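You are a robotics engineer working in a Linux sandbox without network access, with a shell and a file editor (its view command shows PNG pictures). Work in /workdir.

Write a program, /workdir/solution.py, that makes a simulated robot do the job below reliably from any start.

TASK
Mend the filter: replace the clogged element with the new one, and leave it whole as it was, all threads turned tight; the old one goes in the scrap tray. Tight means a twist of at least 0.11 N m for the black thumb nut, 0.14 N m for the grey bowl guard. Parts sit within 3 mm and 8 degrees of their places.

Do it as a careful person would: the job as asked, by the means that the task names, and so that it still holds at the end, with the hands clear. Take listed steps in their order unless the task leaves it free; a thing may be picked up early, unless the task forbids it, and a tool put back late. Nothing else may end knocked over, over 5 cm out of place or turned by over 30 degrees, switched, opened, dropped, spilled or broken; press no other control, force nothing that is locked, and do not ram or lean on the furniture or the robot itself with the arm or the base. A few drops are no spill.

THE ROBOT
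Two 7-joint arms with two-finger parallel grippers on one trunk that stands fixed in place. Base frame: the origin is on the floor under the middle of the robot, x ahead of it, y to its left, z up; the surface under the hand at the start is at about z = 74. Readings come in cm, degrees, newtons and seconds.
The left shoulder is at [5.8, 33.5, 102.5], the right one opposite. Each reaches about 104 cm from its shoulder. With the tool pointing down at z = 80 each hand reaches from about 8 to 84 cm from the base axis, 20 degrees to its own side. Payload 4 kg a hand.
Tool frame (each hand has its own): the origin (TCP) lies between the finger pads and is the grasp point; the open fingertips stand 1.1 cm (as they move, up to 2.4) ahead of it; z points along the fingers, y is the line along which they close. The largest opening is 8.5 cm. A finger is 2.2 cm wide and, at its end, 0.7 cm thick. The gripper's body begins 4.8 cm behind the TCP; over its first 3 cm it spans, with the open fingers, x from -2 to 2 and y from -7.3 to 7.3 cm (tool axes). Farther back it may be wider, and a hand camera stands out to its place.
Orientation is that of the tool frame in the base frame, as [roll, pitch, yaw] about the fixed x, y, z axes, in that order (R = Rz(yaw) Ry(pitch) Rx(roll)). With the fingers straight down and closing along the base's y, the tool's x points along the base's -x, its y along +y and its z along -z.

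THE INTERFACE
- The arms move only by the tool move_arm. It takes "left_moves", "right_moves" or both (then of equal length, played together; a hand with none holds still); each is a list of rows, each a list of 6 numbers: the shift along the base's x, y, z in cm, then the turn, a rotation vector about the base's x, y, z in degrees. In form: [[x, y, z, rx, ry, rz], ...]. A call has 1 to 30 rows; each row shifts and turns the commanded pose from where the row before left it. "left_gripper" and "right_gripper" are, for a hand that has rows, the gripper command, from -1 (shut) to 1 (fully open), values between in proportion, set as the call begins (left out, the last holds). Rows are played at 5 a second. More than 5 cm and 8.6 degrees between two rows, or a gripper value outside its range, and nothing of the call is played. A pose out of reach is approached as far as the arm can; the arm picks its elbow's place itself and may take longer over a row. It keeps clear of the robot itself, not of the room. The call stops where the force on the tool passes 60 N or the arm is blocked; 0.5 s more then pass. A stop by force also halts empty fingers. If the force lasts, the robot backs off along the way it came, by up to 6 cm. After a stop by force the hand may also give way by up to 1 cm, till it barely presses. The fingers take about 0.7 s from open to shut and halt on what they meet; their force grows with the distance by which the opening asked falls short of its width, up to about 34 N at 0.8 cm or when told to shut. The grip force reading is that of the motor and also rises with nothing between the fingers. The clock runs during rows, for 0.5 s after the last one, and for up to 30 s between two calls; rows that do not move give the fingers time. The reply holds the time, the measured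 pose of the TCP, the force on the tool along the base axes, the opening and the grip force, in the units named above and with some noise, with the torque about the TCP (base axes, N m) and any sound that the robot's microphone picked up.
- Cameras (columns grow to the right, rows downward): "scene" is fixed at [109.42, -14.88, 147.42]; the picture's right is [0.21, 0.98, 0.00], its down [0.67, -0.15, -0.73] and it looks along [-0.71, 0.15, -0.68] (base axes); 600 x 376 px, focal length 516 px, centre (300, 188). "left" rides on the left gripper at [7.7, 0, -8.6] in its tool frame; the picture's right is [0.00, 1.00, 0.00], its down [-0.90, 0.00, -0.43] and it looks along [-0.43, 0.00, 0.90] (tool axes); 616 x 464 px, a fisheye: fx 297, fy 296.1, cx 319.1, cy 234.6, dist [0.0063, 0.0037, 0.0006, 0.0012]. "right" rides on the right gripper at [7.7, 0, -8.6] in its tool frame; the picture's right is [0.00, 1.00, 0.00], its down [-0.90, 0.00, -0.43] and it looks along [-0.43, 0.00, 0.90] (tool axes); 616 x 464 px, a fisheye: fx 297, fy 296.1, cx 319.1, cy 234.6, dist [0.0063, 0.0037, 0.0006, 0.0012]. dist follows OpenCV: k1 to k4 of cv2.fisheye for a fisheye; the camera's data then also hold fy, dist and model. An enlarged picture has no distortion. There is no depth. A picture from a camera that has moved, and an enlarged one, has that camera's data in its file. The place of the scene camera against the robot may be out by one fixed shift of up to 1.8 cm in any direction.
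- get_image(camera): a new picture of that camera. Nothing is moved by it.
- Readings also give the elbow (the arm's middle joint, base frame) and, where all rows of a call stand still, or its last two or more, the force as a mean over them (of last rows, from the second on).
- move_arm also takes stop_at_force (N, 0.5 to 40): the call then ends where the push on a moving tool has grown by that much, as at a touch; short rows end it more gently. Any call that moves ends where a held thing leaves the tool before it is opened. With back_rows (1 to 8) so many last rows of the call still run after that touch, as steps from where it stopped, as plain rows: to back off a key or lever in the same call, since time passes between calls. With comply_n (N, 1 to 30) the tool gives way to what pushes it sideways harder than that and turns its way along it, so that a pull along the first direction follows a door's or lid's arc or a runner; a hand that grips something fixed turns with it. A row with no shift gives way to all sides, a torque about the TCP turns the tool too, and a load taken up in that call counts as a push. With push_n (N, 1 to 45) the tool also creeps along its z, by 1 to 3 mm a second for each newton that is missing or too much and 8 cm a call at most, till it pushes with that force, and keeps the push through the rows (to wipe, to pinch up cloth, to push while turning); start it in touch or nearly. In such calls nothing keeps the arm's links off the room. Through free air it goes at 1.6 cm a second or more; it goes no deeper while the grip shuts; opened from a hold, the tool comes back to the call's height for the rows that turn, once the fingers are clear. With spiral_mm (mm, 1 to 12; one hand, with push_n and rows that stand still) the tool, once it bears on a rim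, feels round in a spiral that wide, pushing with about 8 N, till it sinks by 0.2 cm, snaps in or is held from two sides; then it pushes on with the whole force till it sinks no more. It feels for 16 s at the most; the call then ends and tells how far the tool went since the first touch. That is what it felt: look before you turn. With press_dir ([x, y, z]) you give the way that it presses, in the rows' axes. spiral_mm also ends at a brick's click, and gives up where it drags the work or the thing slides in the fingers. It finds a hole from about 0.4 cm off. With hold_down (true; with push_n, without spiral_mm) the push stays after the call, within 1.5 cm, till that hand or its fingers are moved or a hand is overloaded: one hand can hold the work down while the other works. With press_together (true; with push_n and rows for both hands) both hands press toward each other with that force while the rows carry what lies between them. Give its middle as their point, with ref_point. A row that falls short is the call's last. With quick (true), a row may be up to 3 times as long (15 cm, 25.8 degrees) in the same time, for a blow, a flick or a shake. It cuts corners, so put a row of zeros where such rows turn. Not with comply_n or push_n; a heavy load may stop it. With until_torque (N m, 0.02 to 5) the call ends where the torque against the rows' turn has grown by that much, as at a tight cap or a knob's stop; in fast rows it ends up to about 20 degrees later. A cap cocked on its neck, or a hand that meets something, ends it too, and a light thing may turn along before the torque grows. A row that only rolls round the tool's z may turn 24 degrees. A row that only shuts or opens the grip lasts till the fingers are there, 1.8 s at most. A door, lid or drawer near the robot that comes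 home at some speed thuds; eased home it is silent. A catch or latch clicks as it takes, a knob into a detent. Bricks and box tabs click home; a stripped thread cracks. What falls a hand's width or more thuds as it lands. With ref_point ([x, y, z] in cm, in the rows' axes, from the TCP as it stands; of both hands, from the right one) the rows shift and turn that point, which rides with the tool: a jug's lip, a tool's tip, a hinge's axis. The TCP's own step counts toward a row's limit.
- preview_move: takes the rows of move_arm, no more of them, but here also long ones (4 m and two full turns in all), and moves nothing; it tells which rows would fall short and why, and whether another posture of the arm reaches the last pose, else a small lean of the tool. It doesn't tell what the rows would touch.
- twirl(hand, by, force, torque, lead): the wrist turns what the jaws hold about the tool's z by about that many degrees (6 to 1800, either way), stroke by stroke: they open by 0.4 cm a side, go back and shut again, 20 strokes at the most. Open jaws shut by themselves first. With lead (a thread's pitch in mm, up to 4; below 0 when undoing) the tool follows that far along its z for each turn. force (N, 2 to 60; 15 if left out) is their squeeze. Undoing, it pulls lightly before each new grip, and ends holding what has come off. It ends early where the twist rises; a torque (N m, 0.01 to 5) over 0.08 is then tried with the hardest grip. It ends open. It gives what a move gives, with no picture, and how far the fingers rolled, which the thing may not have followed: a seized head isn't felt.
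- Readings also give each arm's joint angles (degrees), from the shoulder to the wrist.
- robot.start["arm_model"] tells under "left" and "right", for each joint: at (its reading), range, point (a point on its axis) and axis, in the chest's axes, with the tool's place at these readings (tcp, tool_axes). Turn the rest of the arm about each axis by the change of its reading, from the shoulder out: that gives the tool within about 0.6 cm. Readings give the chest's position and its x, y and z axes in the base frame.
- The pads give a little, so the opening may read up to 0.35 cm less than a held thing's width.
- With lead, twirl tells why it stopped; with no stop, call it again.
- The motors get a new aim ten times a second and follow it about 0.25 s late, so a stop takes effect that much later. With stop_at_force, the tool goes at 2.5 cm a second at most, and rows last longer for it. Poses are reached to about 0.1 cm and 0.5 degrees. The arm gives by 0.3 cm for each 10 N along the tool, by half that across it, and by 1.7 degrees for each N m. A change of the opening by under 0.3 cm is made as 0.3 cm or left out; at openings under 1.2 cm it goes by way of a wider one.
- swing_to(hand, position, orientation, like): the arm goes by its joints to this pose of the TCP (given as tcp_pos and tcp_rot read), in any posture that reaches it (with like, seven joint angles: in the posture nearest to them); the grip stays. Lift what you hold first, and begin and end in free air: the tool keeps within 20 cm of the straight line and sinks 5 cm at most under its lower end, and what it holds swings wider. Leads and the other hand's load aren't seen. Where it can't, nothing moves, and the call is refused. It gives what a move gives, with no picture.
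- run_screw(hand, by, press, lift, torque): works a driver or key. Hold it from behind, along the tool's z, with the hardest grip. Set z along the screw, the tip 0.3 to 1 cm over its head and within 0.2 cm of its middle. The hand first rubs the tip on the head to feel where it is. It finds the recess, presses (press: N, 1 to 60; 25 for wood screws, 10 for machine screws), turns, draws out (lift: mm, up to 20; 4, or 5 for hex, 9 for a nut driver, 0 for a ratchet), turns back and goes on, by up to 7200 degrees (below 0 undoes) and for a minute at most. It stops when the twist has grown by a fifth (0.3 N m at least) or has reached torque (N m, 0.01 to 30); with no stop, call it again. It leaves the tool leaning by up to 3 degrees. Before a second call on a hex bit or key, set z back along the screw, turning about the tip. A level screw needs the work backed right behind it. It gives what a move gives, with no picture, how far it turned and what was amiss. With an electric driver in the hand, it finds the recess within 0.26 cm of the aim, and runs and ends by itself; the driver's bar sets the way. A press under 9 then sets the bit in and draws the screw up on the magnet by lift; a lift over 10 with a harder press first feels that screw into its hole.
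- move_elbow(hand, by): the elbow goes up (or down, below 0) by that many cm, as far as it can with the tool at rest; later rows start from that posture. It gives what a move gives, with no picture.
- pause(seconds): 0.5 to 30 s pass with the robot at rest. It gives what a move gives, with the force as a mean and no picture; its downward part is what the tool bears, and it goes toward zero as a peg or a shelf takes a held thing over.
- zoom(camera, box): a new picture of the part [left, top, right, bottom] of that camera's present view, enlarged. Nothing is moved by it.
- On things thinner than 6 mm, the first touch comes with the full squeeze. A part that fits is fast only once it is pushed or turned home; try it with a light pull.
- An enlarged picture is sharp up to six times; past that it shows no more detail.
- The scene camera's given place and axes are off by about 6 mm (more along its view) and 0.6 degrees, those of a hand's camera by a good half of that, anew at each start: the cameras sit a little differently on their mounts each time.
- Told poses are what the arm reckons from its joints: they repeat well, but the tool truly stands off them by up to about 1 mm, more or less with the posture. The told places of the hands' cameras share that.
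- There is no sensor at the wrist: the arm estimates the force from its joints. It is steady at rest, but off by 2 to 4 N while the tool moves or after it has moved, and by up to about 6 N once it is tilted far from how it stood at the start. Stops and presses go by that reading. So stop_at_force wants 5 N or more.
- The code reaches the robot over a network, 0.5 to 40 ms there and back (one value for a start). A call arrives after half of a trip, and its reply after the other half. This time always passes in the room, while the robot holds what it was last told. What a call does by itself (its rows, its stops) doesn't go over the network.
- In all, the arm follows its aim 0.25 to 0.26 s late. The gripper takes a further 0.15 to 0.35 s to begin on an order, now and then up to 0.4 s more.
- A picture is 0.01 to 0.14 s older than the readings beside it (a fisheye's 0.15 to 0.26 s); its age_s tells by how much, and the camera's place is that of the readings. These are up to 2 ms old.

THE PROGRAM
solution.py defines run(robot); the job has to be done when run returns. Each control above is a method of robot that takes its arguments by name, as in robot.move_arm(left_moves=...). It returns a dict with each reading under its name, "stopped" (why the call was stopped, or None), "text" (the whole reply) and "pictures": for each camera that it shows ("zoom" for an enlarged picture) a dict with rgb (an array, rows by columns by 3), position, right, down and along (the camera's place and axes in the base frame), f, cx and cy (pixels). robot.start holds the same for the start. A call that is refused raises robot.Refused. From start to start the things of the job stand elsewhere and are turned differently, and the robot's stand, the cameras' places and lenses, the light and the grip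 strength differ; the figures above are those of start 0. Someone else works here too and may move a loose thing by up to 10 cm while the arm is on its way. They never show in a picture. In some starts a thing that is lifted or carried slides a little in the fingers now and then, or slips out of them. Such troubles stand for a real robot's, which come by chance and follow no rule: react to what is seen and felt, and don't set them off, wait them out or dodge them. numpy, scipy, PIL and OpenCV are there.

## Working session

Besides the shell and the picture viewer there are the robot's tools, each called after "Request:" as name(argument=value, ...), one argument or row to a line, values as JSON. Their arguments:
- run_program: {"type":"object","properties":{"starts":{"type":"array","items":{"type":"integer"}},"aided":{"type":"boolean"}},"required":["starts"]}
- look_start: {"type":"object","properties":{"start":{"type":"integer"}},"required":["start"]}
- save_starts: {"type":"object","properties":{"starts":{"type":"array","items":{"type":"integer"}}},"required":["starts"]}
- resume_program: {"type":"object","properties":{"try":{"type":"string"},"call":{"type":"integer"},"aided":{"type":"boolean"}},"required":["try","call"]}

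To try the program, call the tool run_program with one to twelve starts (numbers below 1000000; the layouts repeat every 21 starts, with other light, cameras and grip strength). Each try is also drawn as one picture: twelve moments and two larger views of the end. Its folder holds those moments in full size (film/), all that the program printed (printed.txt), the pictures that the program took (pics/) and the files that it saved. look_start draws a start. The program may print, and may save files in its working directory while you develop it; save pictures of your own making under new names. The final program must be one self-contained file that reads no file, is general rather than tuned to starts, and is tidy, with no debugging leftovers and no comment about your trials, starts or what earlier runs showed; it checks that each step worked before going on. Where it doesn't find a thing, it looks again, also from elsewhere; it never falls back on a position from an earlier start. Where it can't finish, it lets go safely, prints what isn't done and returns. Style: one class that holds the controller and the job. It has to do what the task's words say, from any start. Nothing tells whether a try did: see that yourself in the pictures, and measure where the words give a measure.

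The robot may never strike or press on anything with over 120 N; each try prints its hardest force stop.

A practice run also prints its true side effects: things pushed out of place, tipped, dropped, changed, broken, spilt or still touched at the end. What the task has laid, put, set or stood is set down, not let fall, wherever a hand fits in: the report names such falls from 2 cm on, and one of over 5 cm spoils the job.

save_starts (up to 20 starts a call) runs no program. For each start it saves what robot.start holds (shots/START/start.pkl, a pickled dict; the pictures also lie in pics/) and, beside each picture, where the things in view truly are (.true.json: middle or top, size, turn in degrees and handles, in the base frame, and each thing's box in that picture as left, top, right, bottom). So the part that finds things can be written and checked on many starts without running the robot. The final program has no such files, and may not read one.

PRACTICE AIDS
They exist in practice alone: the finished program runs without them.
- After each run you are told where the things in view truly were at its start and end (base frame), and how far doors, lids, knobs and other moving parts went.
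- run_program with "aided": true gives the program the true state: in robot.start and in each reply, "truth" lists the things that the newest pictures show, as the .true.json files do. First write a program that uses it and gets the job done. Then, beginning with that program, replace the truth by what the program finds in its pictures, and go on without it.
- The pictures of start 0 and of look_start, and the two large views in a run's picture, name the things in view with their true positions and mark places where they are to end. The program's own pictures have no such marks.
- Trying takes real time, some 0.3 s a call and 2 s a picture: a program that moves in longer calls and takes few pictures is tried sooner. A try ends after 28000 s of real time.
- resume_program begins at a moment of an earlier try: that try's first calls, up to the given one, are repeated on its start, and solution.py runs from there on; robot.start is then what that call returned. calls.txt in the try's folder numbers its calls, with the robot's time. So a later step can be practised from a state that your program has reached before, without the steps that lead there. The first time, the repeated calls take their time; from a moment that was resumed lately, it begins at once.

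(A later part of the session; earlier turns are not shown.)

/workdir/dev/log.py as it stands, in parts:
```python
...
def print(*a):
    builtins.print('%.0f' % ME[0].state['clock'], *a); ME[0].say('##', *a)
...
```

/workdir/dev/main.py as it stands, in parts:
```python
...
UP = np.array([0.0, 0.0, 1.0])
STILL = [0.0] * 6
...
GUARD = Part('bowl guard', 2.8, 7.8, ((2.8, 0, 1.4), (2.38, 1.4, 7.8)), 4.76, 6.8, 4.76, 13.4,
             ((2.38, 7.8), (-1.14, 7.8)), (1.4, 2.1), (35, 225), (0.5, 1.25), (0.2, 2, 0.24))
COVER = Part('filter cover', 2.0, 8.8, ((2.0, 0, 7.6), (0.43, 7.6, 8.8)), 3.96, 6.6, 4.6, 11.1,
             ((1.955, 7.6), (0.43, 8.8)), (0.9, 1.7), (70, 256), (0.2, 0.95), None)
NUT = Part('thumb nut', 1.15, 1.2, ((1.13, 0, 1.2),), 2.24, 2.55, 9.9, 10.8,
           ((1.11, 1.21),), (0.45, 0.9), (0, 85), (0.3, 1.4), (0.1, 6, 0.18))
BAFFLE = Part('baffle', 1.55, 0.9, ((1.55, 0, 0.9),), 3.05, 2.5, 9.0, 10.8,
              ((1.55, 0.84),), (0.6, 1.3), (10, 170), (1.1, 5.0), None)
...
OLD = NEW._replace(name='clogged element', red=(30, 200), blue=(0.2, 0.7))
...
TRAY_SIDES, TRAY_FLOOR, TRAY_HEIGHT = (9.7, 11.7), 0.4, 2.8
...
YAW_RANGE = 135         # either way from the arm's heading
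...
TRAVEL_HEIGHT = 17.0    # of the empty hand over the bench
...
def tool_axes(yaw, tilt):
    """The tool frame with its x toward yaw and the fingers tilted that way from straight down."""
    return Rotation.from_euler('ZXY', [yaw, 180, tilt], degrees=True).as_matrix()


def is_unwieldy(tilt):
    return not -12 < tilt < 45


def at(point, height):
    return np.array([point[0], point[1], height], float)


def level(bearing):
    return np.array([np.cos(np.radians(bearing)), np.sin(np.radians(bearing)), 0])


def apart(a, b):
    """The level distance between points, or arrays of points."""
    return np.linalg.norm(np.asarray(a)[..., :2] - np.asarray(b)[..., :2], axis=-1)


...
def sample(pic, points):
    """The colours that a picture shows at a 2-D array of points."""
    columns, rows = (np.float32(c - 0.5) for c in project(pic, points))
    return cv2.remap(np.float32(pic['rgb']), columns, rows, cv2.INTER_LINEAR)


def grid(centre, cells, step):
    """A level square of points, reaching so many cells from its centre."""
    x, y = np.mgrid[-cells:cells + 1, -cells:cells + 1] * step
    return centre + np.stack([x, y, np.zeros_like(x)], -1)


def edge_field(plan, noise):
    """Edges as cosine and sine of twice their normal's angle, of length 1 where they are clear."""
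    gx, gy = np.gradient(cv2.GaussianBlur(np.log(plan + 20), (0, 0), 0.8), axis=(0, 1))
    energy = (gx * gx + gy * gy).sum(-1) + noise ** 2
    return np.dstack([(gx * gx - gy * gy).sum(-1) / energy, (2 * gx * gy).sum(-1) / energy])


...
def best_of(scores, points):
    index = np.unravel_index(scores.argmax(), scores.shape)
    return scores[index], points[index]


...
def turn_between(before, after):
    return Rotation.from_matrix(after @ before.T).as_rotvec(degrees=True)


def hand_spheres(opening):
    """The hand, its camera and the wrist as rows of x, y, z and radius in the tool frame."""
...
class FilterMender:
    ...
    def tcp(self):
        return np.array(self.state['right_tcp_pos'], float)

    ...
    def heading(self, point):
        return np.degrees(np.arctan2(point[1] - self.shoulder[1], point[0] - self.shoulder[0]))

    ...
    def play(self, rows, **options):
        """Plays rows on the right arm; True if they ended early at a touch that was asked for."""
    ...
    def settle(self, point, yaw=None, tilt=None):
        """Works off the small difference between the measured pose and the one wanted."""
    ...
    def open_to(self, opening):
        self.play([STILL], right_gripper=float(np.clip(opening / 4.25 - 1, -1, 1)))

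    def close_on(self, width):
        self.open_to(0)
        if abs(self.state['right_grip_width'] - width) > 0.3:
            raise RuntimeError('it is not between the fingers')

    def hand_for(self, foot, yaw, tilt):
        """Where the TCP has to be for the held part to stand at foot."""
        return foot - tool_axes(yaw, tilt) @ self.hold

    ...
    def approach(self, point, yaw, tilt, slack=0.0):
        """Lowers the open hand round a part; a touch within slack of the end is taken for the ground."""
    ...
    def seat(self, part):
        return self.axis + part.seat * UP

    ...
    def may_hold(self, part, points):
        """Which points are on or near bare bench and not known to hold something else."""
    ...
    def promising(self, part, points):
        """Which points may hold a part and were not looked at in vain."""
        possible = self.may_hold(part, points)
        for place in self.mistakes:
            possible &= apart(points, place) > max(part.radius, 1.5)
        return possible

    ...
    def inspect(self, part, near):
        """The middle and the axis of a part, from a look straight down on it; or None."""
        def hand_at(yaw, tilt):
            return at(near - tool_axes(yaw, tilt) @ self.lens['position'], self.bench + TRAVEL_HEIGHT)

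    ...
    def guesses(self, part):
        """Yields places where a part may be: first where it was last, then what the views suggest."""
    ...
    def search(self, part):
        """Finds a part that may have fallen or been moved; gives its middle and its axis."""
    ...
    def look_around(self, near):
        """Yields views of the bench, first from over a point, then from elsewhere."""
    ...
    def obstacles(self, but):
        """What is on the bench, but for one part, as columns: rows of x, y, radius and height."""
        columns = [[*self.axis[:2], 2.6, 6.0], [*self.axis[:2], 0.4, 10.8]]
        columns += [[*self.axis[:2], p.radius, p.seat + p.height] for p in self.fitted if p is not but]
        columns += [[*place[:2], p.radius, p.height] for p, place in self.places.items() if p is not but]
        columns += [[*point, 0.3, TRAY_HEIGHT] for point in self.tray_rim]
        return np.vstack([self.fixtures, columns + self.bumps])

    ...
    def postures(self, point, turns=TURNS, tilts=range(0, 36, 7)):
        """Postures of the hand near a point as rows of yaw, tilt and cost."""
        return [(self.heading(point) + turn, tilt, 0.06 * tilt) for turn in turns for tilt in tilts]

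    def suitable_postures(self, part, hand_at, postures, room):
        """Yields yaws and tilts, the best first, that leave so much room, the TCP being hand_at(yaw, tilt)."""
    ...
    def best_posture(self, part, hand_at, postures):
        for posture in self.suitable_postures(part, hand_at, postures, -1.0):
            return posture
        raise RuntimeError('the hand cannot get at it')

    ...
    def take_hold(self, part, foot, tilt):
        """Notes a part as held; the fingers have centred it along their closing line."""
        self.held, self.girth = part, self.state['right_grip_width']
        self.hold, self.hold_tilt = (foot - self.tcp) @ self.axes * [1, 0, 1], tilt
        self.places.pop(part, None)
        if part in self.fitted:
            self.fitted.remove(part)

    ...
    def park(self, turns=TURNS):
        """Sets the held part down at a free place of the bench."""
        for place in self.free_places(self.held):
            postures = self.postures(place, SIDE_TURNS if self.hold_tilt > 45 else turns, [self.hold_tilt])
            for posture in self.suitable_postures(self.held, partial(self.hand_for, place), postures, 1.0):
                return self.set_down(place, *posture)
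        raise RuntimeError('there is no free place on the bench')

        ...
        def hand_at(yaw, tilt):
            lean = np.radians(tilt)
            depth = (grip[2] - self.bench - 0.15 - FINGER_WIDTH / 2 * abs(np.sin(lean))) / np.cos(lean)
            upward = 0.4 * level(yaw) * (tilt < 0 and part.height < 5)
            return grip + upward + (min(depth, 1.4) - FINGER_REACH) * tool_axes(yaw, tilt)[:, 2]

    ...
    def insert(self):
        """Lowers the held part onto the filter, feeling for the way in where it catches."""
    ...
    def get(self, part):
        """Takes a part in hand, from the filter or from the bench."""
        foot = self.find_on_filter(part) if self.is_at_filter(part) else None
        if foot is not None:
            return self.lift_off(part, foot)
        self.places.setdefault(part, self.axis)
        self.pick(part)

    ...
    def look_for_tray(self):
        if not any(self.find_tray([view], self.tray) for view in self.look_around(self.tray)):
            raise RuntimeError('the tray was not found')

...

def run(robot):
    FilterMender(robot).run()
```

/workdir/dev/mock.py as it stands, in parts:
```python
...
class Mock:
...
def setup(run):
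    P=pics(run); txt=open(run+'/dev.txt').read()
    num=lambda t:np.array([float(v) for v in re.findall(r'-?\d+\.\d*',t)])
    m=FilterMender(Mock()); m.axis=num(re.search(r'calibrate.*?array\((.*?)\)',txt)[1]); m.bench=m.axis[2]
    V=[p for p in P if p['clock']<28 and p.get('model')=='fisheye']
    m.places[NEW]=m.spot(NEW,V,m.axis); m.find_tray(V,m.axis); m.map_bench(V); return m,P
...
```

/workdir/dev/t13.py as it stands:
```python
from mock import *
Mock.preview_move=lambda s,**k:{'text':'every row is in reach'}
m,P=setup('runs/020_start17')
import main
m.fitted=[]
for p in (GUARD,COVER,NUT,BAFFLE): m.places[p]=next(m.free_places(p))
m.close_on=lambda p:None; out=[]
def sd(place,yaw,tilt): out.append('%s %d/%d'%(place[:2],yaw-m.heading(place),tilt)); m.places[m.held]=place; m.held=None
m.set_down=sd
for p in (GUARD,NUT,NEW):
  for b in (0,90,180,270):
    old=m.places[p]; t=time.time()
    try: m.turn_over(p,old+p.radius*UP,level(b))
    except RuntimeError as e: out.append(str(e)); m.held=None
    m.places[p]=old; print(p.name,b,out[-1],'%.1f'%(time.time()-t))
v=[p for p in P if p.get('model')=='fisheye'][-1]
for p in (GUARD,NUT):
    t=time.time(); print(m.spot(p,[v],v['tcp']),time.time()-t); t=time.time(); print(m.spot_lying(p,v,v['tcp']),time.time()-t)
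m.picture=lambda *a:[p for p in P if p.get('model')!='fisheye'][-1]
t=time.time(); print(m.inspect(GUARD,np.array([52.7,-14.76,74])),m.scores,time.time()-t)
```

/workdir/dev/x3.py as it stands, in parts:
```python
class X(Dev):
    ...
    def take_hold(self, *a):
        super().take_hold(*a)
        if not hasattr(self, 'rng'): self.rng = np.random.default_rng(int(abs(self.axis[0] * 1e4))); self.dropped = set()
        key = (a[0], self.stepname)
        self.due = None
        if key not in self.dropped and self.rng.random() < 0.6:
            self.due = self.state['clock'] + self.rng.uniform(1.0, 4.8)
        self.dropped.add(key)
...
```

```bash
cd /workdir; cp dev/main.py dev/main_022.py; cat > dev/ed.py <<'EOF'
class Ed:
    def __init__(s, f='/workdir/dev/main.py'): s.f=f; s.s=open(f).read()
    def rep(s,a,b,n=1):
        assert s.s.count(a)==n,(s.s.count(a),a)
        s.s=s.s.replace(a,b)
    def between(s,a,b,new):
        assert s.s.count(a)==1,(s.s.count(a),a)
        i=s.s.index(a); j=s.s.index(b,i); s.s=s.s[:i]+new+s.s[j:]
    def save(s): compile(s.s,s.f,'exec'); open(s.f,'w').write(s.s)
EOF
python3 - <<'EOF'
import sys; sys.path.insert(0,'dev')
from ed import Ed
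e=Ed(); rep=e.rep; between=e.between
rep("(1.4, 2.1), (35, 225), (0.5, 1.25)","(1.4, 2.1), (35, 235), (0.35, 1.25)")
rep("(0.45, 0.9), (0, 85), (0.3, 1.4)","(0.45, 0.9), (0, 160), (0.3, 1.4)")
rep("(0.6, 1.3), (10, 170), (1.1, 5.0)","(0.6, 1.3), (10, 220), (0.92, 5.0)")
rep("(0.9, 1.18), (110, 256), (0.52, 1.2)","(0.9, 1.18), (110, 256), (0.48, 1.2)")
rep("red=(30, 200), blue=(0.2, 0.7)","red=(30, 240), blue=(0.2, 0.62)")
rep('''    red, blue = colour[..., 0], colour[..., 2] / (colour[..., 0] + 1)
    right_colour = ((part.red[0] <= red) & (red <= part.red[1])
                    & (part.blue[0] <= blue) & (blue <= part.blue[1]))
    return scores / len(part.rings) * right_colour
''','''    return scores / len(part.rings) * has_colour(part, colour)
''')
rep('''def ring_scores(''','''def has_colour(part, colour):
    red, blue = colour[..., 0], colour[..., 2] / (colour[..., 0] + 1)
    return (part.red[0] <= red) & (red <= part.red[1]) & (part.blue[0] <= blue) & (blue <= part.blue[1])


def ring_scores(''')
rep('''    edges = edge_field(sample(pic, grid(centre, cells, step)), noise) @ [1, -1j]
    offsets = (middles - centre) @ [[1], [1j], [0]]
''','''    plan = sample(pic, grid(centre, cells, step))
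    edges = edge_field(plan, noise) @ [1, -1j]
    offsets = (middles - centre) @ [[1], [1j], [0]]
    colours = cv2.blur(plan, [int(min(2 * part.radius, part.height) / step / 2)] * 2)
    coloured = has_colour(part, colours[tuple(np.int32((middles - centre).T[:2] / step + cells + 0.5))])
''')
rep("best_of(np.hstack(fits).mean(1), middles)","best_of(np.hstack(fits).mean(1) * coloured, middles)")

between("    def move(self, point","    def settle(",'''    def rows_through(self, poses, step, turn):
        """Rows of at most so many cm and degrees that lead through poses of x, y, z, yaw and tilt."""
        askew = turn_between(tool_axes(self.yaw, self.tilt), self.aim_axes)
        lead = int(np.linalg.norm(askew) / turn + 0.9)
        path = [np.r_[self.aim, self.yaw, self.tilt]] * (lead + 1)
        for pose in poses:
            change = pose - path[-1]
            count = int(max(np.linalg.norm(change[:3]) / step, abs(change[3:]).sum() / turn)) + 1
            path += list(np.linspace(path[-1], pose, count + 1)[1:])
        frames = [Rotation.from_rotvec(askew * max(1 - index / max(lead, 1), 0), degrees=True).as_matrix()
                  @ tool_axes(*pose[3:]) for index, pose in enumerate(path)]
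        return np.c_[np.diff(path, axis=0)[:, :3], list(map(turn_between, frames, frames[1:]))].tolist()

    def follow(self, poses, step=3.0, rest=0, **options):
        rows = self.rows_through(poses, step, 7.5)
        self.yaw, self.tilt = poses[-1][3:]
        return self.play(rows + [STILL] * rest, **options)

    def move(self, point, yaw=None, tilt=None, **options):
        """Takes the TCP along a straight line, the hand turning evenly on the way."""
        pose = [*point, self.yaw if yaw is None else yaw, self.tilt if tilt is None else tilt]
        return self.follow([np.array(pose)], **options)

''')
between("    def rise(self):","    def approach(",'''    def safe_height(self):
        """The height of the TCP at which hand and load clear everything on the bench."""
        return self.bench + (self.held.over + 1.3 + np.linalg.norm(self.hold) if self.held else TRAVEL_HEIGHT)

    def rise(self):
        if self.safe_height() > self.tcp[2] + 0.2:
            self.move(at(self.aim, self.safe_height()), step=1.5)

    def carrying_height(self, pose, columns):
        """The height of the TCP at which hand and upright load just clear what is under them."""
        axes = tool_axes(*pose[3:])
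        hand = hand_spheres(self.girth)
        centres = np.vstack([hand[:, :3] @ axes.T, axes @ self.hold + self.held.radius * UP])
        radii = np.r_[hand[:, 3], self.held.radius][:, None]
        under = apart(centres[:, None] + pose[:3], columns) < radii + columns[:, 2] + 1.5
        return self.bench + 1.3 + np.max(np.maximum(columns[:, 3] * under, TRAY_HEIGHT) + radii - centres[:, 2:])

    def route(self, point, yaw, tilt, spacing):
        """The poses that lead over everything to a pose, unwieldy tilts being left off on the way."""
        start, end = np.r_[self.aim, self.yaw, self.tilt], np.r_[point, yaw, tilt]
        if apart(start, end) < 1 and abs(end - start)[3:].sum() < 10:
            return [np.r_[end[:2], max(start[2], end[2]), end[3:]], end]
        way = np.linspace(*([*pose[:4], 0 if is_unwieldy(pose[4]) else pose[4]] for pose in (start, end)),
                          int(apart(start, end) / spacing) + 2)
        way[:, 2] = np.maximum(way[:, 2], self.safe_height())
        if self.held and self.tilt == way[0, 4] and tilt == way[-1, 4]:
            columns = self.obstacles(but=self.held)
            heights = ndimage.maximum_filter1d([self.carrying_height(pose, columns) for pose in way], 3)
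            way[:, 2] = np.min([np.maximum.accumulate(heights), np.maximum.accumulate(heights[::-1])[::-1],
                                way[:, 2]], axis=0)
        count = int(max(way[0, 2] - start[2], 0) / spacing * (2 if self.held else 1)) + 2
        lift = np.linspace(start, np.r_[start[:2], max(start[2], way[0, 2]), start[3:]], count)[1:]
        return [*lift, *way, *[np.r_[way[-1, :4], tilt]] * is_unwieldy(tilt), end]

    def travel(self, point, yaw, tilt=0.0):
        self.follow(self.route(point, yaw, tilt, 2.99), rest=2)

    def can_travel(self, point, yaw, tilt):
        """Asks the robot whether its joints allow the way to a pose."""
        rows = self.rows_through(self.route(point, yaw, tilt, 12), 30, 45)
        return 'fall short' not in self.robot.preview_move(right_moves=rows)['text']

''')
rep('''            self.move(at(point, self.bench + 34), 175, -10, rest=2)
''','''            with suppress(RuntimeError):
                self.move(at(point, self.bench + 34), 175, -10, rest=2)
''')
rep("from collections import namedtuple\n","from collections import namedtuple\nfrom contextlib import suppress\n")
rep('''        yaw, tilt = self.best_posture(part, hand_at, self.postures(near))
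        self.travel(hand_at(yaw, tilt), yaw, tilt)
''','''        posture = next(self.suitable_postures(part, hand_at, self.postures(near), -0.5), None)
        if posture is None:
            return None
        self.travel(hand_at(*posture), *posture)
''')
rep('''        pose = (middle, level(bearing)) if lying > standing else (foot + part.height / 2 * UP, UP)
        return pose if max(lying, standing) > 0.68 and self.may_hold(part, pose[0][None])[0] else None
''','''        if standing > max(lying, 0.66):
            return foot + part.height / 2 * UP, UP
        return (middle, level(bearing)) if lying > (0.7 if part.height > 5 else 0.8) else None
''')
rep("        if self.may_hold(part, near[None])[0]:\n            yield near\n","        if self.promising(part, near[None])[0]:\n            yield near\n")
between("    def search(self, part):","    def look_around(",'''    def search(self, part):
        """Finds a part that may have fallen or been moved; gives its middle and its axis."""
        self.open_to(part.width + 1.6)
        for guess in self.guesses(part):
            pose = self.inspect(part, guess)
            if pose is not None and apart(pose[0], guess) > 1.3:
                pose = self.inspect(part, pose[0])
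            if pose is not None and self.may_hold(part, pose[0][None])[0]:
                self.places[part] = at(pose[0], self.bench)
                return pose
        self.mistakes = []
        raise RuntimeError('it was not found')

''')
rep("rated.append((cost + 0.001 * abs(yaw - self.yaw) - clearance, yaw, tilt))","rated.append((cost + (0.006 if self.held else 0.001) * abs(yaw - self.yaw) - clearance, yaw, tilt))")
rep("        self.places.pop(part, None)\n","        self.places.pop(part, None)\n        self.mistakes = []\n")
rep('''slack=1.0)
        self.close_on(width)''','''slack=1.0)
        self.mistakes.append(middle)
        self.close_on(width)''')
rep('''        self.take_hold(part, foot, 0)
        self.rise()
''','''        self.take_hold(part, foot, 0)
''')
rep("yaw = self.yaw if tilt else self.heading(self.axis) + 90","yaw = self.yaw if tilt else self.handy_yaw(self.axis)")
rep("self.travel(point, np.clip(self.yaw, *self.heading(point) + np.array([-1, 1]) * YAW_RANGE))","self.travel(point, self.handy_yaw(point))")
rep('''            heading = self.heading(point)
            yaw = np.clip(self.yaw, heading - YAW_RANGE, heading + YAW_RANGE) if turn is None else heading + turn
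            self.travel(point, yaw)
''','''            self.travel(point, self.handy_yaw(point) if turn is None else self.heading(point) + turn)
''')
rep('''    def reaches(self''','''    def handy_yaw(self, point):
        """The yaw nearest to the present one that the wrist can take at a point."""
        return np.clip(self.yaw, self.heading(point) - YAW_RANGE, self.heading(point) + YAW_RANGE)

    def reaches(self''')
rep('''        self.get(part)
        self.look_for_tray()
        place =''','''        self.look_for_tray()
        self.get(part)
        place =''')
e.save()
EOF
sed -n '/def guesses/,/def look_around/p' dev/main.py; python3 dev/t13.py
```

```text
    def guesses(self, part):
        """Yields places where a part may be: first where it was last, then what the views suggest."""
        near = self.places[part]
        if self.promising(part, near[None])[0]:
            yield near
        for view in self.look_around(near):
            below = self.tcp
            for spot in [partial(self.spot, part, [view], below), partial(self.spot_lying, part, view, below)] * 2:
                guess = spot()
                if guess is not None:
                    yield guess
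                    self.mistakes.append(guess)

    def search(self, part):
        """Finds a part that may have fallen or been moved; gives its middle and its axis."""
        self.open_to(part.width + 1.6)
        for guess in self.guesses(part):
            pose = self.inspect(part, guess)
            if pose is not None and apart(pose[0], guess) > 1.3:
                pose = self.inspect(part, pose[0])
            if pose is not None and self.may_hold(part, pose[0][None])[0]:
                self.places[part] = at(pose[0], self.bench)
                return pose
        self.mistakes = []
        raise RuntimeError('it was not found')

    def look_around(self, near):
bowl guard 0 [ 50.75 -18.4 ] -60/14 0.0
bowl guard 90 [ 50.75 -18.4 ] 75/60 0.0
bowl guard 180 [ 50.75 -18.4 ] -60/0 0.0
bowl guard 270 [ 50.75 -18.4 ] 90/0 0.0
thumb nut 0 [ 69.75 -34.9 ] 90/28 0.0
thumb nut 90 [ 69.75 -34.9 ] 75/60 0.0
thumb nut 180 [ 69.75 -34.9 ] -60/0 0.0
thumb nut 270 [ 69.75 -34.9 ] 75/60 0.0
new element 0 [ 67.25 -37.9 ] -75/0 0.0
new element 90 [ 67.25 -37.9 ] -75/0 0.0
new element 180 [ 67.25 -37.9 ] -75/0 0.0
new element 270 [ 67.25 -37.9 ] -90/0 0.0
None 0.23943471908569336
[ 61.57 -11.92  76.84] 0.9832525253295898
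[ 60.38 -26.58  74.04] 0.1400754451751709
[ 60.17 -26.37  75.19] 0.7068881988525391
None (np.float64(0.0), 0) 0.31059932708740234
```

```bash
cd /workdir; python3 - <<'EOF'
import sys; sys.path.insert(0,'dev')
from ed import Ed
e=Ed(); rep=e.rep
rep('''        """The height of the TCP at which hand and upright load just clear what is under them."""
        axes = tool_axes(*pose[3:])
        hand = hand_spheres(self.girth)
        centres = np.vstack([hand[:, :3] @ axes.T, axes @ self.hold + self.held.radius * UP])
        radii = np.r_[hand[:, 3], self.held.radius][:, None]
''','''        """The height of the TCP at which hand and load just clear what is under them."""
        axes, hand = tool_axes(*pose[3:]), hand_spheres(self.girth)
        size = max(self.held.radius, self.held.height / 2)
        centres = np.vstack([hand[:, :3] @ axes.T, axes @ self.hold + size * UP])
        radii = np.r_[hand[:, 3], size][:, None]
''')
e.save()
e=Ed('dev/x3.py')
e.rep("self.rng.random() < 0.6","self.rng.random() < (0.6 if a[0] is not GUARD else self.stepname == 'put_on')")
e.rep("def run(robot):",'''    lost = 0
    def search(self, part):
        if self.lost >= 2: raise RuntimeError('lost')
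        try: r = super().search(part); self.lost = 0; return r
        except RuntimeError: self.lost += 1; raise
def run(robot):''')
e.rep("self.rng.uniform(1.0, 4.8)","self.rng.uniform(1.0, 4.0)")
e.save()
EOF
cat > dev/t15.py <<'EOF'
from mock import *
Mock.preview_move=lambda s,right_moves:(print('   preview',len(right_moves)),{'text':'every row is in reach'})[1]
m,P=setup('runs/020_start17')
m.travel(m.axis+20*UP,m.heading(m.axis)+120)
m.robot.s['right_grip_width']=4.7
for p in (GUARD,COVER,NUT,BAFFLE,OLD):
    m.travel(m.seat(p)+p.grip*UP,m.heading(m.axis)+120); m.take_hold(p,m.seat(p),0)
    def sd(place,yaw,tilt):
        R=np.array(m.route(m.hand_for(place+2.5*UP,yaw,tilt),yaw,tilt,2.99)); print(p.name,len(m.rows_through(R,3,7.5)),[(round(float(apart(r,m.axis)),1),round(float(r[2]-m.bench-p.grip),1),int(r[3])) for r in R]); m.places[m.held]=place; m.held=None
    m.set_down=sd
    if p is OLD: sd(m.tray+0.4*UP,m.yaw,0)
    else: m.park()
EOF
python3 dev/t15.py; cat dev/main.py dev/log.py dev/x3.py > solution.py
```

```text
   preview 6
bowl guard 17 [(0.0, 6.2, 137), (0.0, 7.6, 137), (0.0, 9.0, 137), (0.0, 10.4, 137), (0.0, 11.9, 137), (0.0, 13.3, 137), (0.0, 14.7, 137), (0.0, 14.7, 137), (2.6, 14.7, 138), (5.2, 14.7, 139), (7.8, 14.7, 139), (10.4, 7.3, 140), (13.0, 4.1, 141), (13.0, 2.5, 141)]
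   preview 6
filter cover 15 [(0.0, 5.9, 137), (0.0, 7.2, 137), (0.0, 8.5, 137), (0.0, 9.8, 137), (0.0, 11.1, 137), (0.0, 12.4, 137), (0.0, 12.4, 137), (2.6, 12.4, 136), (5.3, 12.4, 136), (7.9, 12.4, 135), (10.6, 7.3, 134), (13.2, 6.1, 134), (13.2, 2.5, 134)]
   preview 5
thumb nut 13 [(0.0, 11.0, 137), (0.0, 12.1, 137), (0.0, 12.1, 137), (3.0, 12.1, 137), (6.0, 12.1, 137), (9.0, 6.1, 137), (11.9, 4.1, 137), (14.9, 4.1, 136), (17.9, 4.1, 136), (17.9, 2.5, 136)]
   preview 5
baffle 16 [(0.0, 10.0, 137), (0.0, 11.1, 137), (0.0, 12.1, 137), (0.0, 12.1, 137), (2.7, 12.1, 137), (5.4, 12.1, 138), (8.1, 10.0, 138), (10.8, 10.0, 138), (13.6, 10.0, 138), (16.3, 10.0, 139), (19.0, 8.4, 139), (21.7, 4.1, 139), (21.7, 2.5, 139)]
clogged element 13 [(0.0, 7.1, 137), (0.0, 8.3, 137), (0.0, 9.6, 137), (0.0, 10.8, 137), (0.0, 12.1, 137), (0.0, 12.1, 137), (2.4, 12.1, 137), (4.9, 12.1, 137), (7.3, 11.1, 137), (9.8, 6.1, 137), (12.2, 5.1, 137), (12.2, 2.9, 137)]
```

Request:
run_program(
  starts=[29,31,32,33,34,35,36,37,38,39,40,41],
  aided=true,
)

```text
start 29: the program ran to its end; ended at 8 s after 6 calls; force stops 0; side effects: none; picture: runs/023_start29/film.png
truly, at the start (base frame, cm): new element middle [76.0, -9.7, 75.6], turned -39.0 degrees; clear filter cover middle [65.8, -7.8, 83.0], turned -45.0 degrees; grey bowl guard middle [65.8, -7.8, 82.7], turned -45.0 degrees; clogged element middle [65.8, -7.8, 81.4], turned -45.0 degrees; scrap tray top [53.0, 9.2, 74.4], turned -45.0 degrees; scrap tray middle [53.0, 9.2, 75.4], turned -45.0 degrees
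truly, at the end (base frame, cm): new element middle [76.0, -9.7, 75.6], turned -39.0 degrees; clear filter cover middle [65.8, -7.8, 83.0], turned -45.0 degrees; grey bowl guard middle [65.8, -7.8, 82.7], turned -45.0 degrees; clogged element middle [65.8, -7.8, 81.4], turned -45.0 degrees; scrap tray top [53.0, 9.2, 74.4], turned -45.0 degrees; scrap tray middle [53.0, 9.2, 75.4], turned -45.0 degrees; leaflet middle [80.6, 12.4, 87.3], turned -44.0 degrees
8 Stopped: the hand does not get to its place. Not done: take off the bowl guard, take off the filter cover, take off the thumb nut, take off the baffle, scrap the clogged element, fit the new element, fit the baffle, fit the thumb nut, fit the filter cover, fit the bowl guard

start 31: the program ran to its end; ended at 724 s after 467 calls; force stops 0; side effects: none; picture: runs/023_start31/film.png
truly, at the start (base frame, cm): new element middle [61.5, 2.4, 75.6], turned 45.0 degrees; clear filter cover middle [57.0, -4.0, 83.0], turned 0.0 degrees; black thumb nut middle [57.0, -4.0, 84.5], turned 0.0 degrees; grey bowl guard middle [57.0, -4.0, 82.7], turned 0.0 degrees; clogged element middle [57.0, -4.0, 81.4], turned 0.0 degrees; scrap tray top [36.0, -1.0, 74.4], turned 0.0 degrees; leaflet middle [54.4, 20.0, 87.3], turned -2.0 degrees; scrap tray middle [36.0, -1.0, 75.4], turned 0.0 degrees
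truly, at the end (base frame, cm): new element middle [57.1, -4.0, 81.4], turned 45.0 degrees; clear filter cover middle [57.0, -4.0, 83.0], turned -3.0 degrees; black thumb nut middle [57.0, -4.0, 84.5], turned -91.0 degrees; grey bowl guard middle [57.0, -4.0, 82.7], turned 20.0 degrees; clogged element middle [36.1, -0.9, 76.0], turned -81.0 degrees; scrap tray top [36.0, -1.0, 74.4], turned 0.0 degrees; leaflet middle [54.4, 20.0, 87.3], turned -2.0 degrees; scrap tray middle [36.0, -1.0, 75.4], turned 0.0 degrees
230 The thumb nut: dropped on purpose.
288 The clogged element: dropped on purpose.
333 The clogged element: it is not between the fingers.
470 The thumb nut: dropped on purpose.
654 The bowl guard: dropped on purpose.
723 Done: the new element is in, the threads are tight, the old element is in the tray.

start 32: the program ran to its end; ended at 818 s after 560 calls; force stops 0; side effects: none; picture: runs/023_start32/film.png
truly, at the start (base frame, cm): new element middle [68.5, -13.3, 75.6], turned -72.0 degrees; clear filter cover middle [62.2, -4.3, 83.0], turned -45.0 degrees; grey bowl guard middle [62.2, -4.3, 82.7], turned -45.0 degrees; clogged element middle [62.2, -4.3, 81.4], turned -45.0 degrees; scrap tray top [49.5, 12.7, 74.4], turned -45.0 degrees; scrap tray middle [49.5, 12.7, 75.4], turned -45.0 degrees; leaflet middle [74.3, 15.5, 87.3], turned -49.0 degrees
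truly, at the end (base frame, cm): new element middle [62.2, -4.2, 81.4], turned -72.0 degrees; blue baffle middle [62.2, -4.2, 83.4], turned -54.0 degrees; clear filter cover middle [62.3, -4.3, 83.0], turned -44.0 degrees; black thumb nut middle [62.2, -4.3, 84.5], turned -54.0 degrees; grey bowl guard middle [3.2, -19.8, 7.2], turned -80.0 degrees; clogged element middle [49.6, 12.8, 76.0], turned -70.0 degrees; scrap tray top [49.5, 12.7, 74.4], turned -45.0 degrees; leaflet middle [74.3, 15.5, 87.3], turned -49.0 degrees; scrap tray middle [49.5, 12.7, 75.4], turned -45.0 degrees
239 The baffle: dropped on purpose.
547 The bowl guard: dropped on purpose.
657 The bowl guard: it was not found.
788 The bowl guard: it was not found.
794 The bowl guard: lost.
800 The bowl guard: lost.
805 The bowl guard: lost.
810 The bowl guard: lost.
815 The bowl guard: lost.
818 Stopped: gave up on the bowl guard. Not done: fit the bowl guard

start 33: the program ran to its end; ended at 407 s after 236 calls; force stops 0; side effects: none; picture: runs/023_start33/film.png
truly, at the start (base frame, cm): new element middle [51.1, -3.8, 75.6], turned -9.0 degrees; clear filter cover middle [62.2, 2.8, 83.0], turned -45.0 degrees; grey bowl guard middle [62.2, 2.8, 82.7], turned -45.0 degrees; clogged element middle [62.2, 2.8, 81.4], turned -45.0 degrees; scrap tray top [49.5, 19.8, 74.4], turned -45.0 degrees; scrap tray middle [49.5, 19.8, 75.4], turned -45.0 degrees; leaflet middle [73.9, 21.2, 87.3], turned -40.0 degrees
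truly, at the end (base frame, cm): new element middle [51.1, -3.8, 75.6], turned -9.0 degrees; blue baffle middle [62.2, 2.8, 83.4], turned -45.0 degrees; clear filter cover middle [45.3, 5.8, 78.4], turned -52.0 degrees; black thumb nut middle [65.0, -3.3, 75.1], turned 69.0 degrees; grey bowl guard middle [62.2, -10.1, 77.9], turned -29.0 degrees; clogged element middle [62.2, 2.8, 81.4], turned -45.0 degrees; scrap tray top [49.5, 19.8, 74.4], turned -45.0 degrees; scrap tray middle [49.5, 19.8, 75.4], turned -45.0 degrees; leaflet middle [73.9, 21.2, 87.3], turned -40.0 degrees
219 The thumb nut: dropped on purpose.
317 The thumb nut: it was not found.
403 The thumb nut: it was not found.
406 The thumb nut: lost.
407 The thumb nut: lost.
407 The thumb nut: lost.
407 The thumb nut: lost.
407 The thumb nut: lost.
407 Stopped: gave up on the thumb nut. Not done: take off the thumb nut, take off the baffle, scrap the clogged element, fit the new element, fit the baffle, fit the thumb nut, fit the filter cover, fit the bowl guard

start 34: the program ran to its end; ended at 8 s after 6 calls; force stops 0; side effects: none; picture: runs/023_start34/film.png
truly, at the start (base frame, cm): new element middle [76.4, -21.1, 75.6], turned 169.0 degrees; clear filter cover middle [65.8, -7.8, 83.0], turned -45.0 degrees; grey bowl guard middle [65.8, -7.8, 82.7], turned -45.0 degrees; clogged element middle [65.8, -7.8, 81.4], turned -45.0 degrees; scrap tray top [53.0, 9.2, 74.4], turned -45.0 degrees; scrap tray middle [53.0, 9.2, 75.4], turned -45.0 degrees
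truly, at the end (base frame, cm): new element middle [76.4, -21.1, 75.6], turned 169.0 degrees; clear filter cover middle [65.8, -7.8, 83.0], turned -45.0 degrees; grey bowl guard middle [65.8, -7.8, 82.7], turned -45.0 degrees; clogged element middle [65.8, -7.8, 81.4], turned -45.0 degrees; scrap tray top [53.0, 9.2, 74.4], turned -45.0 degrees; scrap tray middle [53.0, 9.2, 75.4], turned -45.0 degrees; leaflet middle [81.4, 4.2, 87.3], turned -46.0 degrees
8 Stopped: the hand does not get to its place. Not done: take off the bowl guard, take off the filter cover, take off the thumb nut, take off the baffle, scrap the clogged element, fit the new element, fit the baffle, fit the thumb nut, fit the filter cover, fit the bowl guard

start 35: the program ran to its end; ended at 822 s after 493 calls; force stops 0; side effects: none; picture: runs/023_start35/film.png
truly, at the start (base frame, cm): new element middle [78.0, -13.7, 75.6], turned -35.0 degrees; clear filter cover middle [65.8, -0.7, 83.0], turned -45.0 degrees; grey bowl guard middle [65.8, -0.7, 82.7], turned -45.0 degrees; clogged element middle [65.8, -0.7, 81.4], turned -45.0 degrees; scrap tray top [53.0, 16.3, 74.4], turned -45.0 degrees; scrap tray middle [53.0, 16.3, 75.4], turned -45.0 degrees
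truly, at the end (base frame, cm): new element middle [65.7, -0.7, 81.4], turned 10.0 degrees; clear filter cover middle [65.8, -0.7, 83.0], turned -43.0 degrees; black thumb nut middle [65.8, -0.7, 84.5], turned -30.0 degrees; grey bowl guard middle [65.8, -0.7, 82.7], turned -26.0 degrees; clogged element middle [52.9, 16.8, 76.0], turned 91.0 degrees; scrap tray top [52.9, 16.5, 74.4], turned -46.0 degrees; leaflet middle [83.6, 14.2, 87.3], turned -50.0 degrees; scrap tray middle [52.9, 16.5, 75.4], turned -46.0 degrees
231 The thumb nut: dropped on purpose.
268 The baffle: dropped on purpose.
284 The baffle: it is no longer where it was seen.
332 The clogged element: dropped on purpose.
416 The new element: dropped on purpose.
465 The thumb nut: dropped on purpose.
647 The filter cover: dropped on purpose.
820 Done: the new element is in, the threads are tight, the old element is in the tray.

start 36: the program ran to its end; ended at 379 s after 239 calls; force stops 0; side effects: filter bowl on the floor; picture: runs/023_start36/film.png
truly, at the start (base frame, cm): new element middle [72.4, -5.7, 75.6], turned -169.0 degrees; clear filter cover middle [62.2, 2.8, 83.0], turned -45.0 degrees; grey bowl guard middle [62.2, 2.8, 82.7], turned -45.0 degrees; clogged element middle [62.2, 2.8, 81.4], turned -45.0 degrees; scrap tray top [49.5, 19.8, 74.4], turned -45.0 degrees; scrap tray middle [49.5, 19.8, 75.4], turned -45.0 degrees; leaflet middle [80.4, 17.1, 87.3], turned -44.0 degrees
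truly, at the end (base frame, cm): new element middle [72.4, -5.7, 75.6], turned -169.0 degrees; blue baffle middle [62.2, 2.8, 83.4], turned -45.0 degrees; clear filter cover middle [10.9, -67.9, 2.0], turned 44.0 degrees; black thumb nut middle [62.2, 2.8, 84.5], turned -45.0 degrees; grey bowl guard middle [49.3, 2.8, 77.9], turned 104.0 degrees; clogged element middle [62.2, 2.8, 81.4], turned -45.0 degrees; scrap tray top [49.5, 19.8, 74.4], turned -45.0 degrees; scrap tray middle [49.5, 19.8, 75.4], turned -45.0 degrees; leaflet middle [80.4, 17.1, 87.3], turned -44.0 degrees
120 The filter cover: dropped on purpose.
252 The filter cover: it was not found.
378 The filter cover: it was not found.
379 The filter cover: lost.
379 The filter cover: lost.
379 The filter cover: lost.
379 The filter cover: lost.
379 The filter cover: lost.
379 Stopped: gave up on the filter cover. Not done: take off the filter cover, take off the thumb nut, take off the baffle, scrap the clogged element, fit the new element, fit the baffle, fit the thumb nut, fit the filter cover, fit the bowl guard

start 37: the program crashed; ended at 376 s after 256 calls; force stops 0; side effects: filter bowl is still touched; picture: runs/023_start37/film.png
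truly, at the start (base frame, cm): new element middle [67.6, -24.4, 75.6], turned 178.0 degrees; clear filter cover middle [65.8, -7.8, 83.0], turned -45.0 degrees; grey bowl guard middle [65.8, -7.8, 82.7], turned -45.0 degrees; clogged element middle [65.8, -7.8, 81.4], turned -45.0 degrees; scrap tray top [53.0, 9.2, 74.4], turned -45.0 degrees; scrap tray middle [53.0, 9.2, 75.4], turned -45.0 degrees; leaflet middle [78.3, 12.4, 87.3], turned -40.0 degrees
truly, at the end (base frame, cm): new element middle [67.6, -24.4, 75.6], turned 178.0 degrees; blue baffle middle [65.8, -7.8, 83.4], turned -45.0 degrees; clear filter cover middle [38.8, -2.3, 78.6], turned -49.0 degrees; black thumb nut middle [65.8, -7.8, 84.5], turned -45.0 degrees; grey bowl guard middle [52.7, -7.7, 77.9], turned -26.0 degrees; clogged element middle [65.8, -7.8, 81.4], turned -45.0 degrees; scrap tray top [53.0, 9.2, 74.4], turned -45.0 degrees; scrap tray middle [53.0, 9.2, 75.4], turned -45.0 degrees; leaflet middle [78.3, 12.4, 87.3], turned -40.0 degrees
91 The filter cover: dropped on purpose.
212 The filter cover: it was not found.
342 The filter cover: it was not found.
361 The filter cover: it did not come to rest on a level surface.
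367 While getting clear: it did not come to rest on a level surface.
371 While getting clear: it did not come to rest on a level surface.
376 While getting clear: it did not come to rest on a level surface.
Traceback (most recent call last):
  File "solution.py", line 1122, in run
    ME.append(X(robot)); ME[0].run()
                         ~~~~~~~~~^^
  File "solution.py", line 1014, in run
    self.persist(*steps[0][1:])
    ~~~~~~~~~~~~^^^^^^^^^^^^^^^
  File "solution.py", line 1103, in persist
    return super().persist(step, part)
           ~~~~~~~~~~~~~~~^^^^^^^^^^^^
  File "solution.py", line 1001, in persist
    return step(part)
  File "solution.py", line 949, in take_off
    self.get(part)
    ~~~~~~~~^^^^^^
  File "solution.py", line 942, in get
    foot = self.find_on_filter(part) if self.is_at_filter(part) else None
                                        ~~~~~~~~~~~~~~~~~^^^^^^
  File "solution.py", line 938, in is_at_filter
    return part in self.fitted or apart(self.places[part], self.axis) < 7
                                        ~~~~~~~~~~~^^^^^^
KeyError: Part(name='filter cover', radius=2.0, height=8.8, body=((2.0, 0, 7.6), (0.43, 7.6, 8.8)), width=3.96, grip=6.6, seat=4.6, over=11.1, rings=((1.955, 7.6), (0.43, 8.8)), face=(0.9, 1.7), red=(70, 256), blue=(0.2, 0.95), thread=None)

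start 38: the program ran to its end; ended at 1519 s after 537 calls; force stops 0; side effects: filter scrap was pushed out of place; picture: runs/023_start38/film.png
truly, at the start (base frame, cm): new element middle [68.7, -8.4, 75.6], turned 23.0 degrees; clear filter cover middle [65.8, -14.9, 83.0], turned -45.0 degrees; grey bowl guard middle [65.8, -14.9, 82.7], turned -45.0 degrees; clogged element middle [65.8, -14.9, 81.4], turned -45.0 degrees; scrap tray top [62.3, -26.4, 74.4], turned 137.0 degrees; leaflet middle [82.4, 1.0, 87.3], turned -41.0 degrees; scrap tray middle [62.3, -26.4, 75.4], turned 137.0 degrees
truly, at the end (base frame, cm): new element middle [65.8, -14.9, 81.4], turned -5.0 degrees; blue baffle middle [65.8, -14.8, 83.4], turned 112.0 degrees; clear filter cover middle [57.8, -4.5, 78.4], turned -52.0 degrees; black thumb nut middle [65.8, -14.9, 84.5], turned 179.0 degrees; grey bowl guard middle [52.8, -14.9, 77.9], turned -28.0 degrees; clogged element middle [56.6, -23.0, 76.5], turned 8.0 degrees; scrap tray top [62.5, -22.3, 76.7], turned 147.0 degrees; scrap tray middle [62.2, -22.7, 77.6], turned 147.0 degrees; leaflet middle [82.4, 1.0, 87.3], turned -41.0 degrees
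222 The thumb nut: dropped on purpose.
264 The baffle: dropped on purpose.
353 The new element: dropped on purpose.
406 The thumb nut: dropped on purpose.
594 The thumb nut: it does not get tight.
747 The thumb nut: it does not get tight.
899 The thumb nut: it does not get tight.
1050 The thumb nut: it does not get tight.
1201 The thumb nut: it does not get tight.
1350 The thumb nut: it does not get tight.
1515 The thumb nut: it does not get tight.
1518 Stopped: gave up on the thumb nut. Not done: fit the thumb nut, fit the filter cover, fit the bowl guard

start 39: the program ran to its end; ended at 357 s after 259 calls; force stops 0; side effects: none; picture: runs/023_start39/film.png
truly, at the start (base frame, cm): new element middle [69.9, -14.3, 75.6], turned 30.0 degrees; blue baffle middle [58.7, -0.7, 83.4], turned -45.0 degrees; clear filter cover middle [58.7, -0.7, 83.0], turned -45.0 degrees; grey bowl guard middle [58.7, -0.7, 82.7], turned -45.0 degrees; clogged element middle [58.7, -0.7, 81.4], turned -45.0 degrees; scrap tray top [46.0, 16.3, 74.4], turned -45.0 degrees; scrap tray middle [46.0, 16.3, 75.4], turned -45.0 degrees; leaflet middle [71.0, 16.7, 87.3], turned -46.0 degrees
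truly, at the end (base frame, cm): new element middle [69.9, -14.3, 75.6], turned 30.0 degrees; blue baffle middle [58.7, -0.7, 83.4], turned -45.0 degrees; clear filter cover middle [58.9, -0.8, 84.1], turned -42.0 degrees; black thumb nut middle [58.7, -0.7, 84.5], turned -45.0 degrees; grey bowl guard middle [45.6, -0.7, 77.9], turned -26.0 degrees; clogged element middle [58.7, -0.7, 81.4], turned -45.0 degrees; scrap tray top [46.0, 16.3, 74.4], turned -45.0 degrees; leaflet middle [71.0, 16.7, 87.3], turned -46.0 degrees; scrap tray middle [46.0, 16.3, 75.4], turned -45.0 degrees
94 The filter cover: dropped on purpose.
216 The filter cover: it was not found.
332 The filter cover: it was not found.
339 The filter cover: lost.
343 The filter cover: lost.
347 The filter cover: lost.
352 The filter cover: lost.
356 The filter cover: lost.
357 Stopped: gave up on the filter cover. Not done: take off the filter cover, take off the thumb nut, take off the baffle, scrap the clogged element, fit the new element, fit the baffle, fit the thumb nut, fit the filter cover, fit the bowl guard

start 40: the program ran to its end; ended at 1742 s after 620 calls; force stops 0; side effects: none; picture: runs/023_start40/film.png
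truly, at the start (base frame, cm): new element middle [49.0, 4.6, 75.6], turned -49.0 degrees; blue baffle middle [57.0, -4.0, 83.4], turned 0.0 degrees; clear filter cover middle [57.0, -4.0, 83.0], turned 0.0 degrees; grey bowl guard middle [57.0, -4.0, 82.7], turned 0.0 degrees; clogged element middle [57.0, -4.0, 81.4], turned 0.0 degrees; scrap tray top [36.0, -1.0, 74.4], turned 0.0 degrees; leaflet middle [52.6, 20.4, 87.3], turned 3.0 degrees; scrap tray middle [36.0, -1.0, 75.4], turned 0.0 degrees; black transformer middle [54.7, 50.1, 85.6], turned 90.0 degrees
truly, at the end (base frame, cm): new element middle [57.0, -4.0, 81.4], turned -89.0 degrees; blue baffle middle [57.1, -4.0, 83.4], turned 46.0 degrees; clear filter cover middle [64.2, -15.1, 78.4], turned -3.0 degrees; black thumb nut middle [57.0, -4.0, 84.5], turned -108.0 degrees; grey bowl guard middle [52.1, -16.0, 77.9], turned 19.0 degrees; clogged element middle [35.9, -0.8, 76.0], turned 138.0 degrees; scrap tray top [36.0, -1.0, 74.4], turned 0.0 degrees; leaflet middle [52.6, 20.4, 87.3], turned 3.0 degrees; scrap tray middle [36.0, -1.0, 75.4], turned 0.0 degrees
217 The thumb nut: dropped on purpose.
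261 The baffle: dropped on purpose.
298 The clogged element: dropped on purpose.
415 The new element: it is no longer where it was seen.
443 The new element: dropped on purpose.
648 The thumb nut: it does not get tight.
802 The thumb nut: it does not get tight.
951 The thumb nut: it does not get tight.
1116 The thumb nut: it does not get tight.
1270 The thumb nut: it does not get tight.
1422 The thumb nut: it does not get tight.
1584 The thumb nut: it does not get tight.
1738 The thumb nut: it does not get tight.
1741 Stopped: gave up on the thumb nut. Not done: fit the thumb nut, fit the filter cover, fit the bowl guard

start 41: the program ran to its end; ended at 624 s after 381 calls; force stops 0; side effects: none; picture: runs/023_start41/film.png
truly, at the start (base frame, cm): new element middle [70.9, -20.3, 75.6], turned -177.0 degrees; clear filter cover middle [62.2, -4.2, 83.0], turned -45.0 degrees; grey bowl guard middle [62.2, -4.2, 82.7], turned -45.0 degrees; clogged element middle [62.2, -4.2, 81.4], turned -45.0 degrees; scrap tray top [49.5, 12.7, 74.4], turned -45.0 degrees; scrap tray middle [49.5, 12.7, 75.4], turned -45.0 degrees
truly, at the end (base frame, cm): new element middle [62.3, -4.2, 81.4], turned -176.0 degrees; blue baffle middle [62.2, -4.3, 83.4], turned -53.0 degrees; clear filter cover middle [62.3, -4.2, 83.0], turned -43.0 degrees; black thumb nut middle [62.2, -4.2, 84.5], turned -25.0 degrees; grey bowl guard middle [62.2, -4.2, 82.7], turned -19.0 degrees; clogged element middle [49.3, 12.8, 76.0], turned -6.0 degrees; scrap tray top [49.5, 12.7, 74.4], turned -45.0 degrees; leaflet middle [73.8, 14.9, 87.3], turned -50.0 degrees; scrap tray middle [49.5, 12.7, 75.4], turned -45.0 degrees
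237 The baffle: dropped on purpose.
290 The new element: it is no longer where it was seen.
551 The bowl guard: dropped on purpose.
623 Done: the new element is in, the threads are tight, the old element is in the tray.
```

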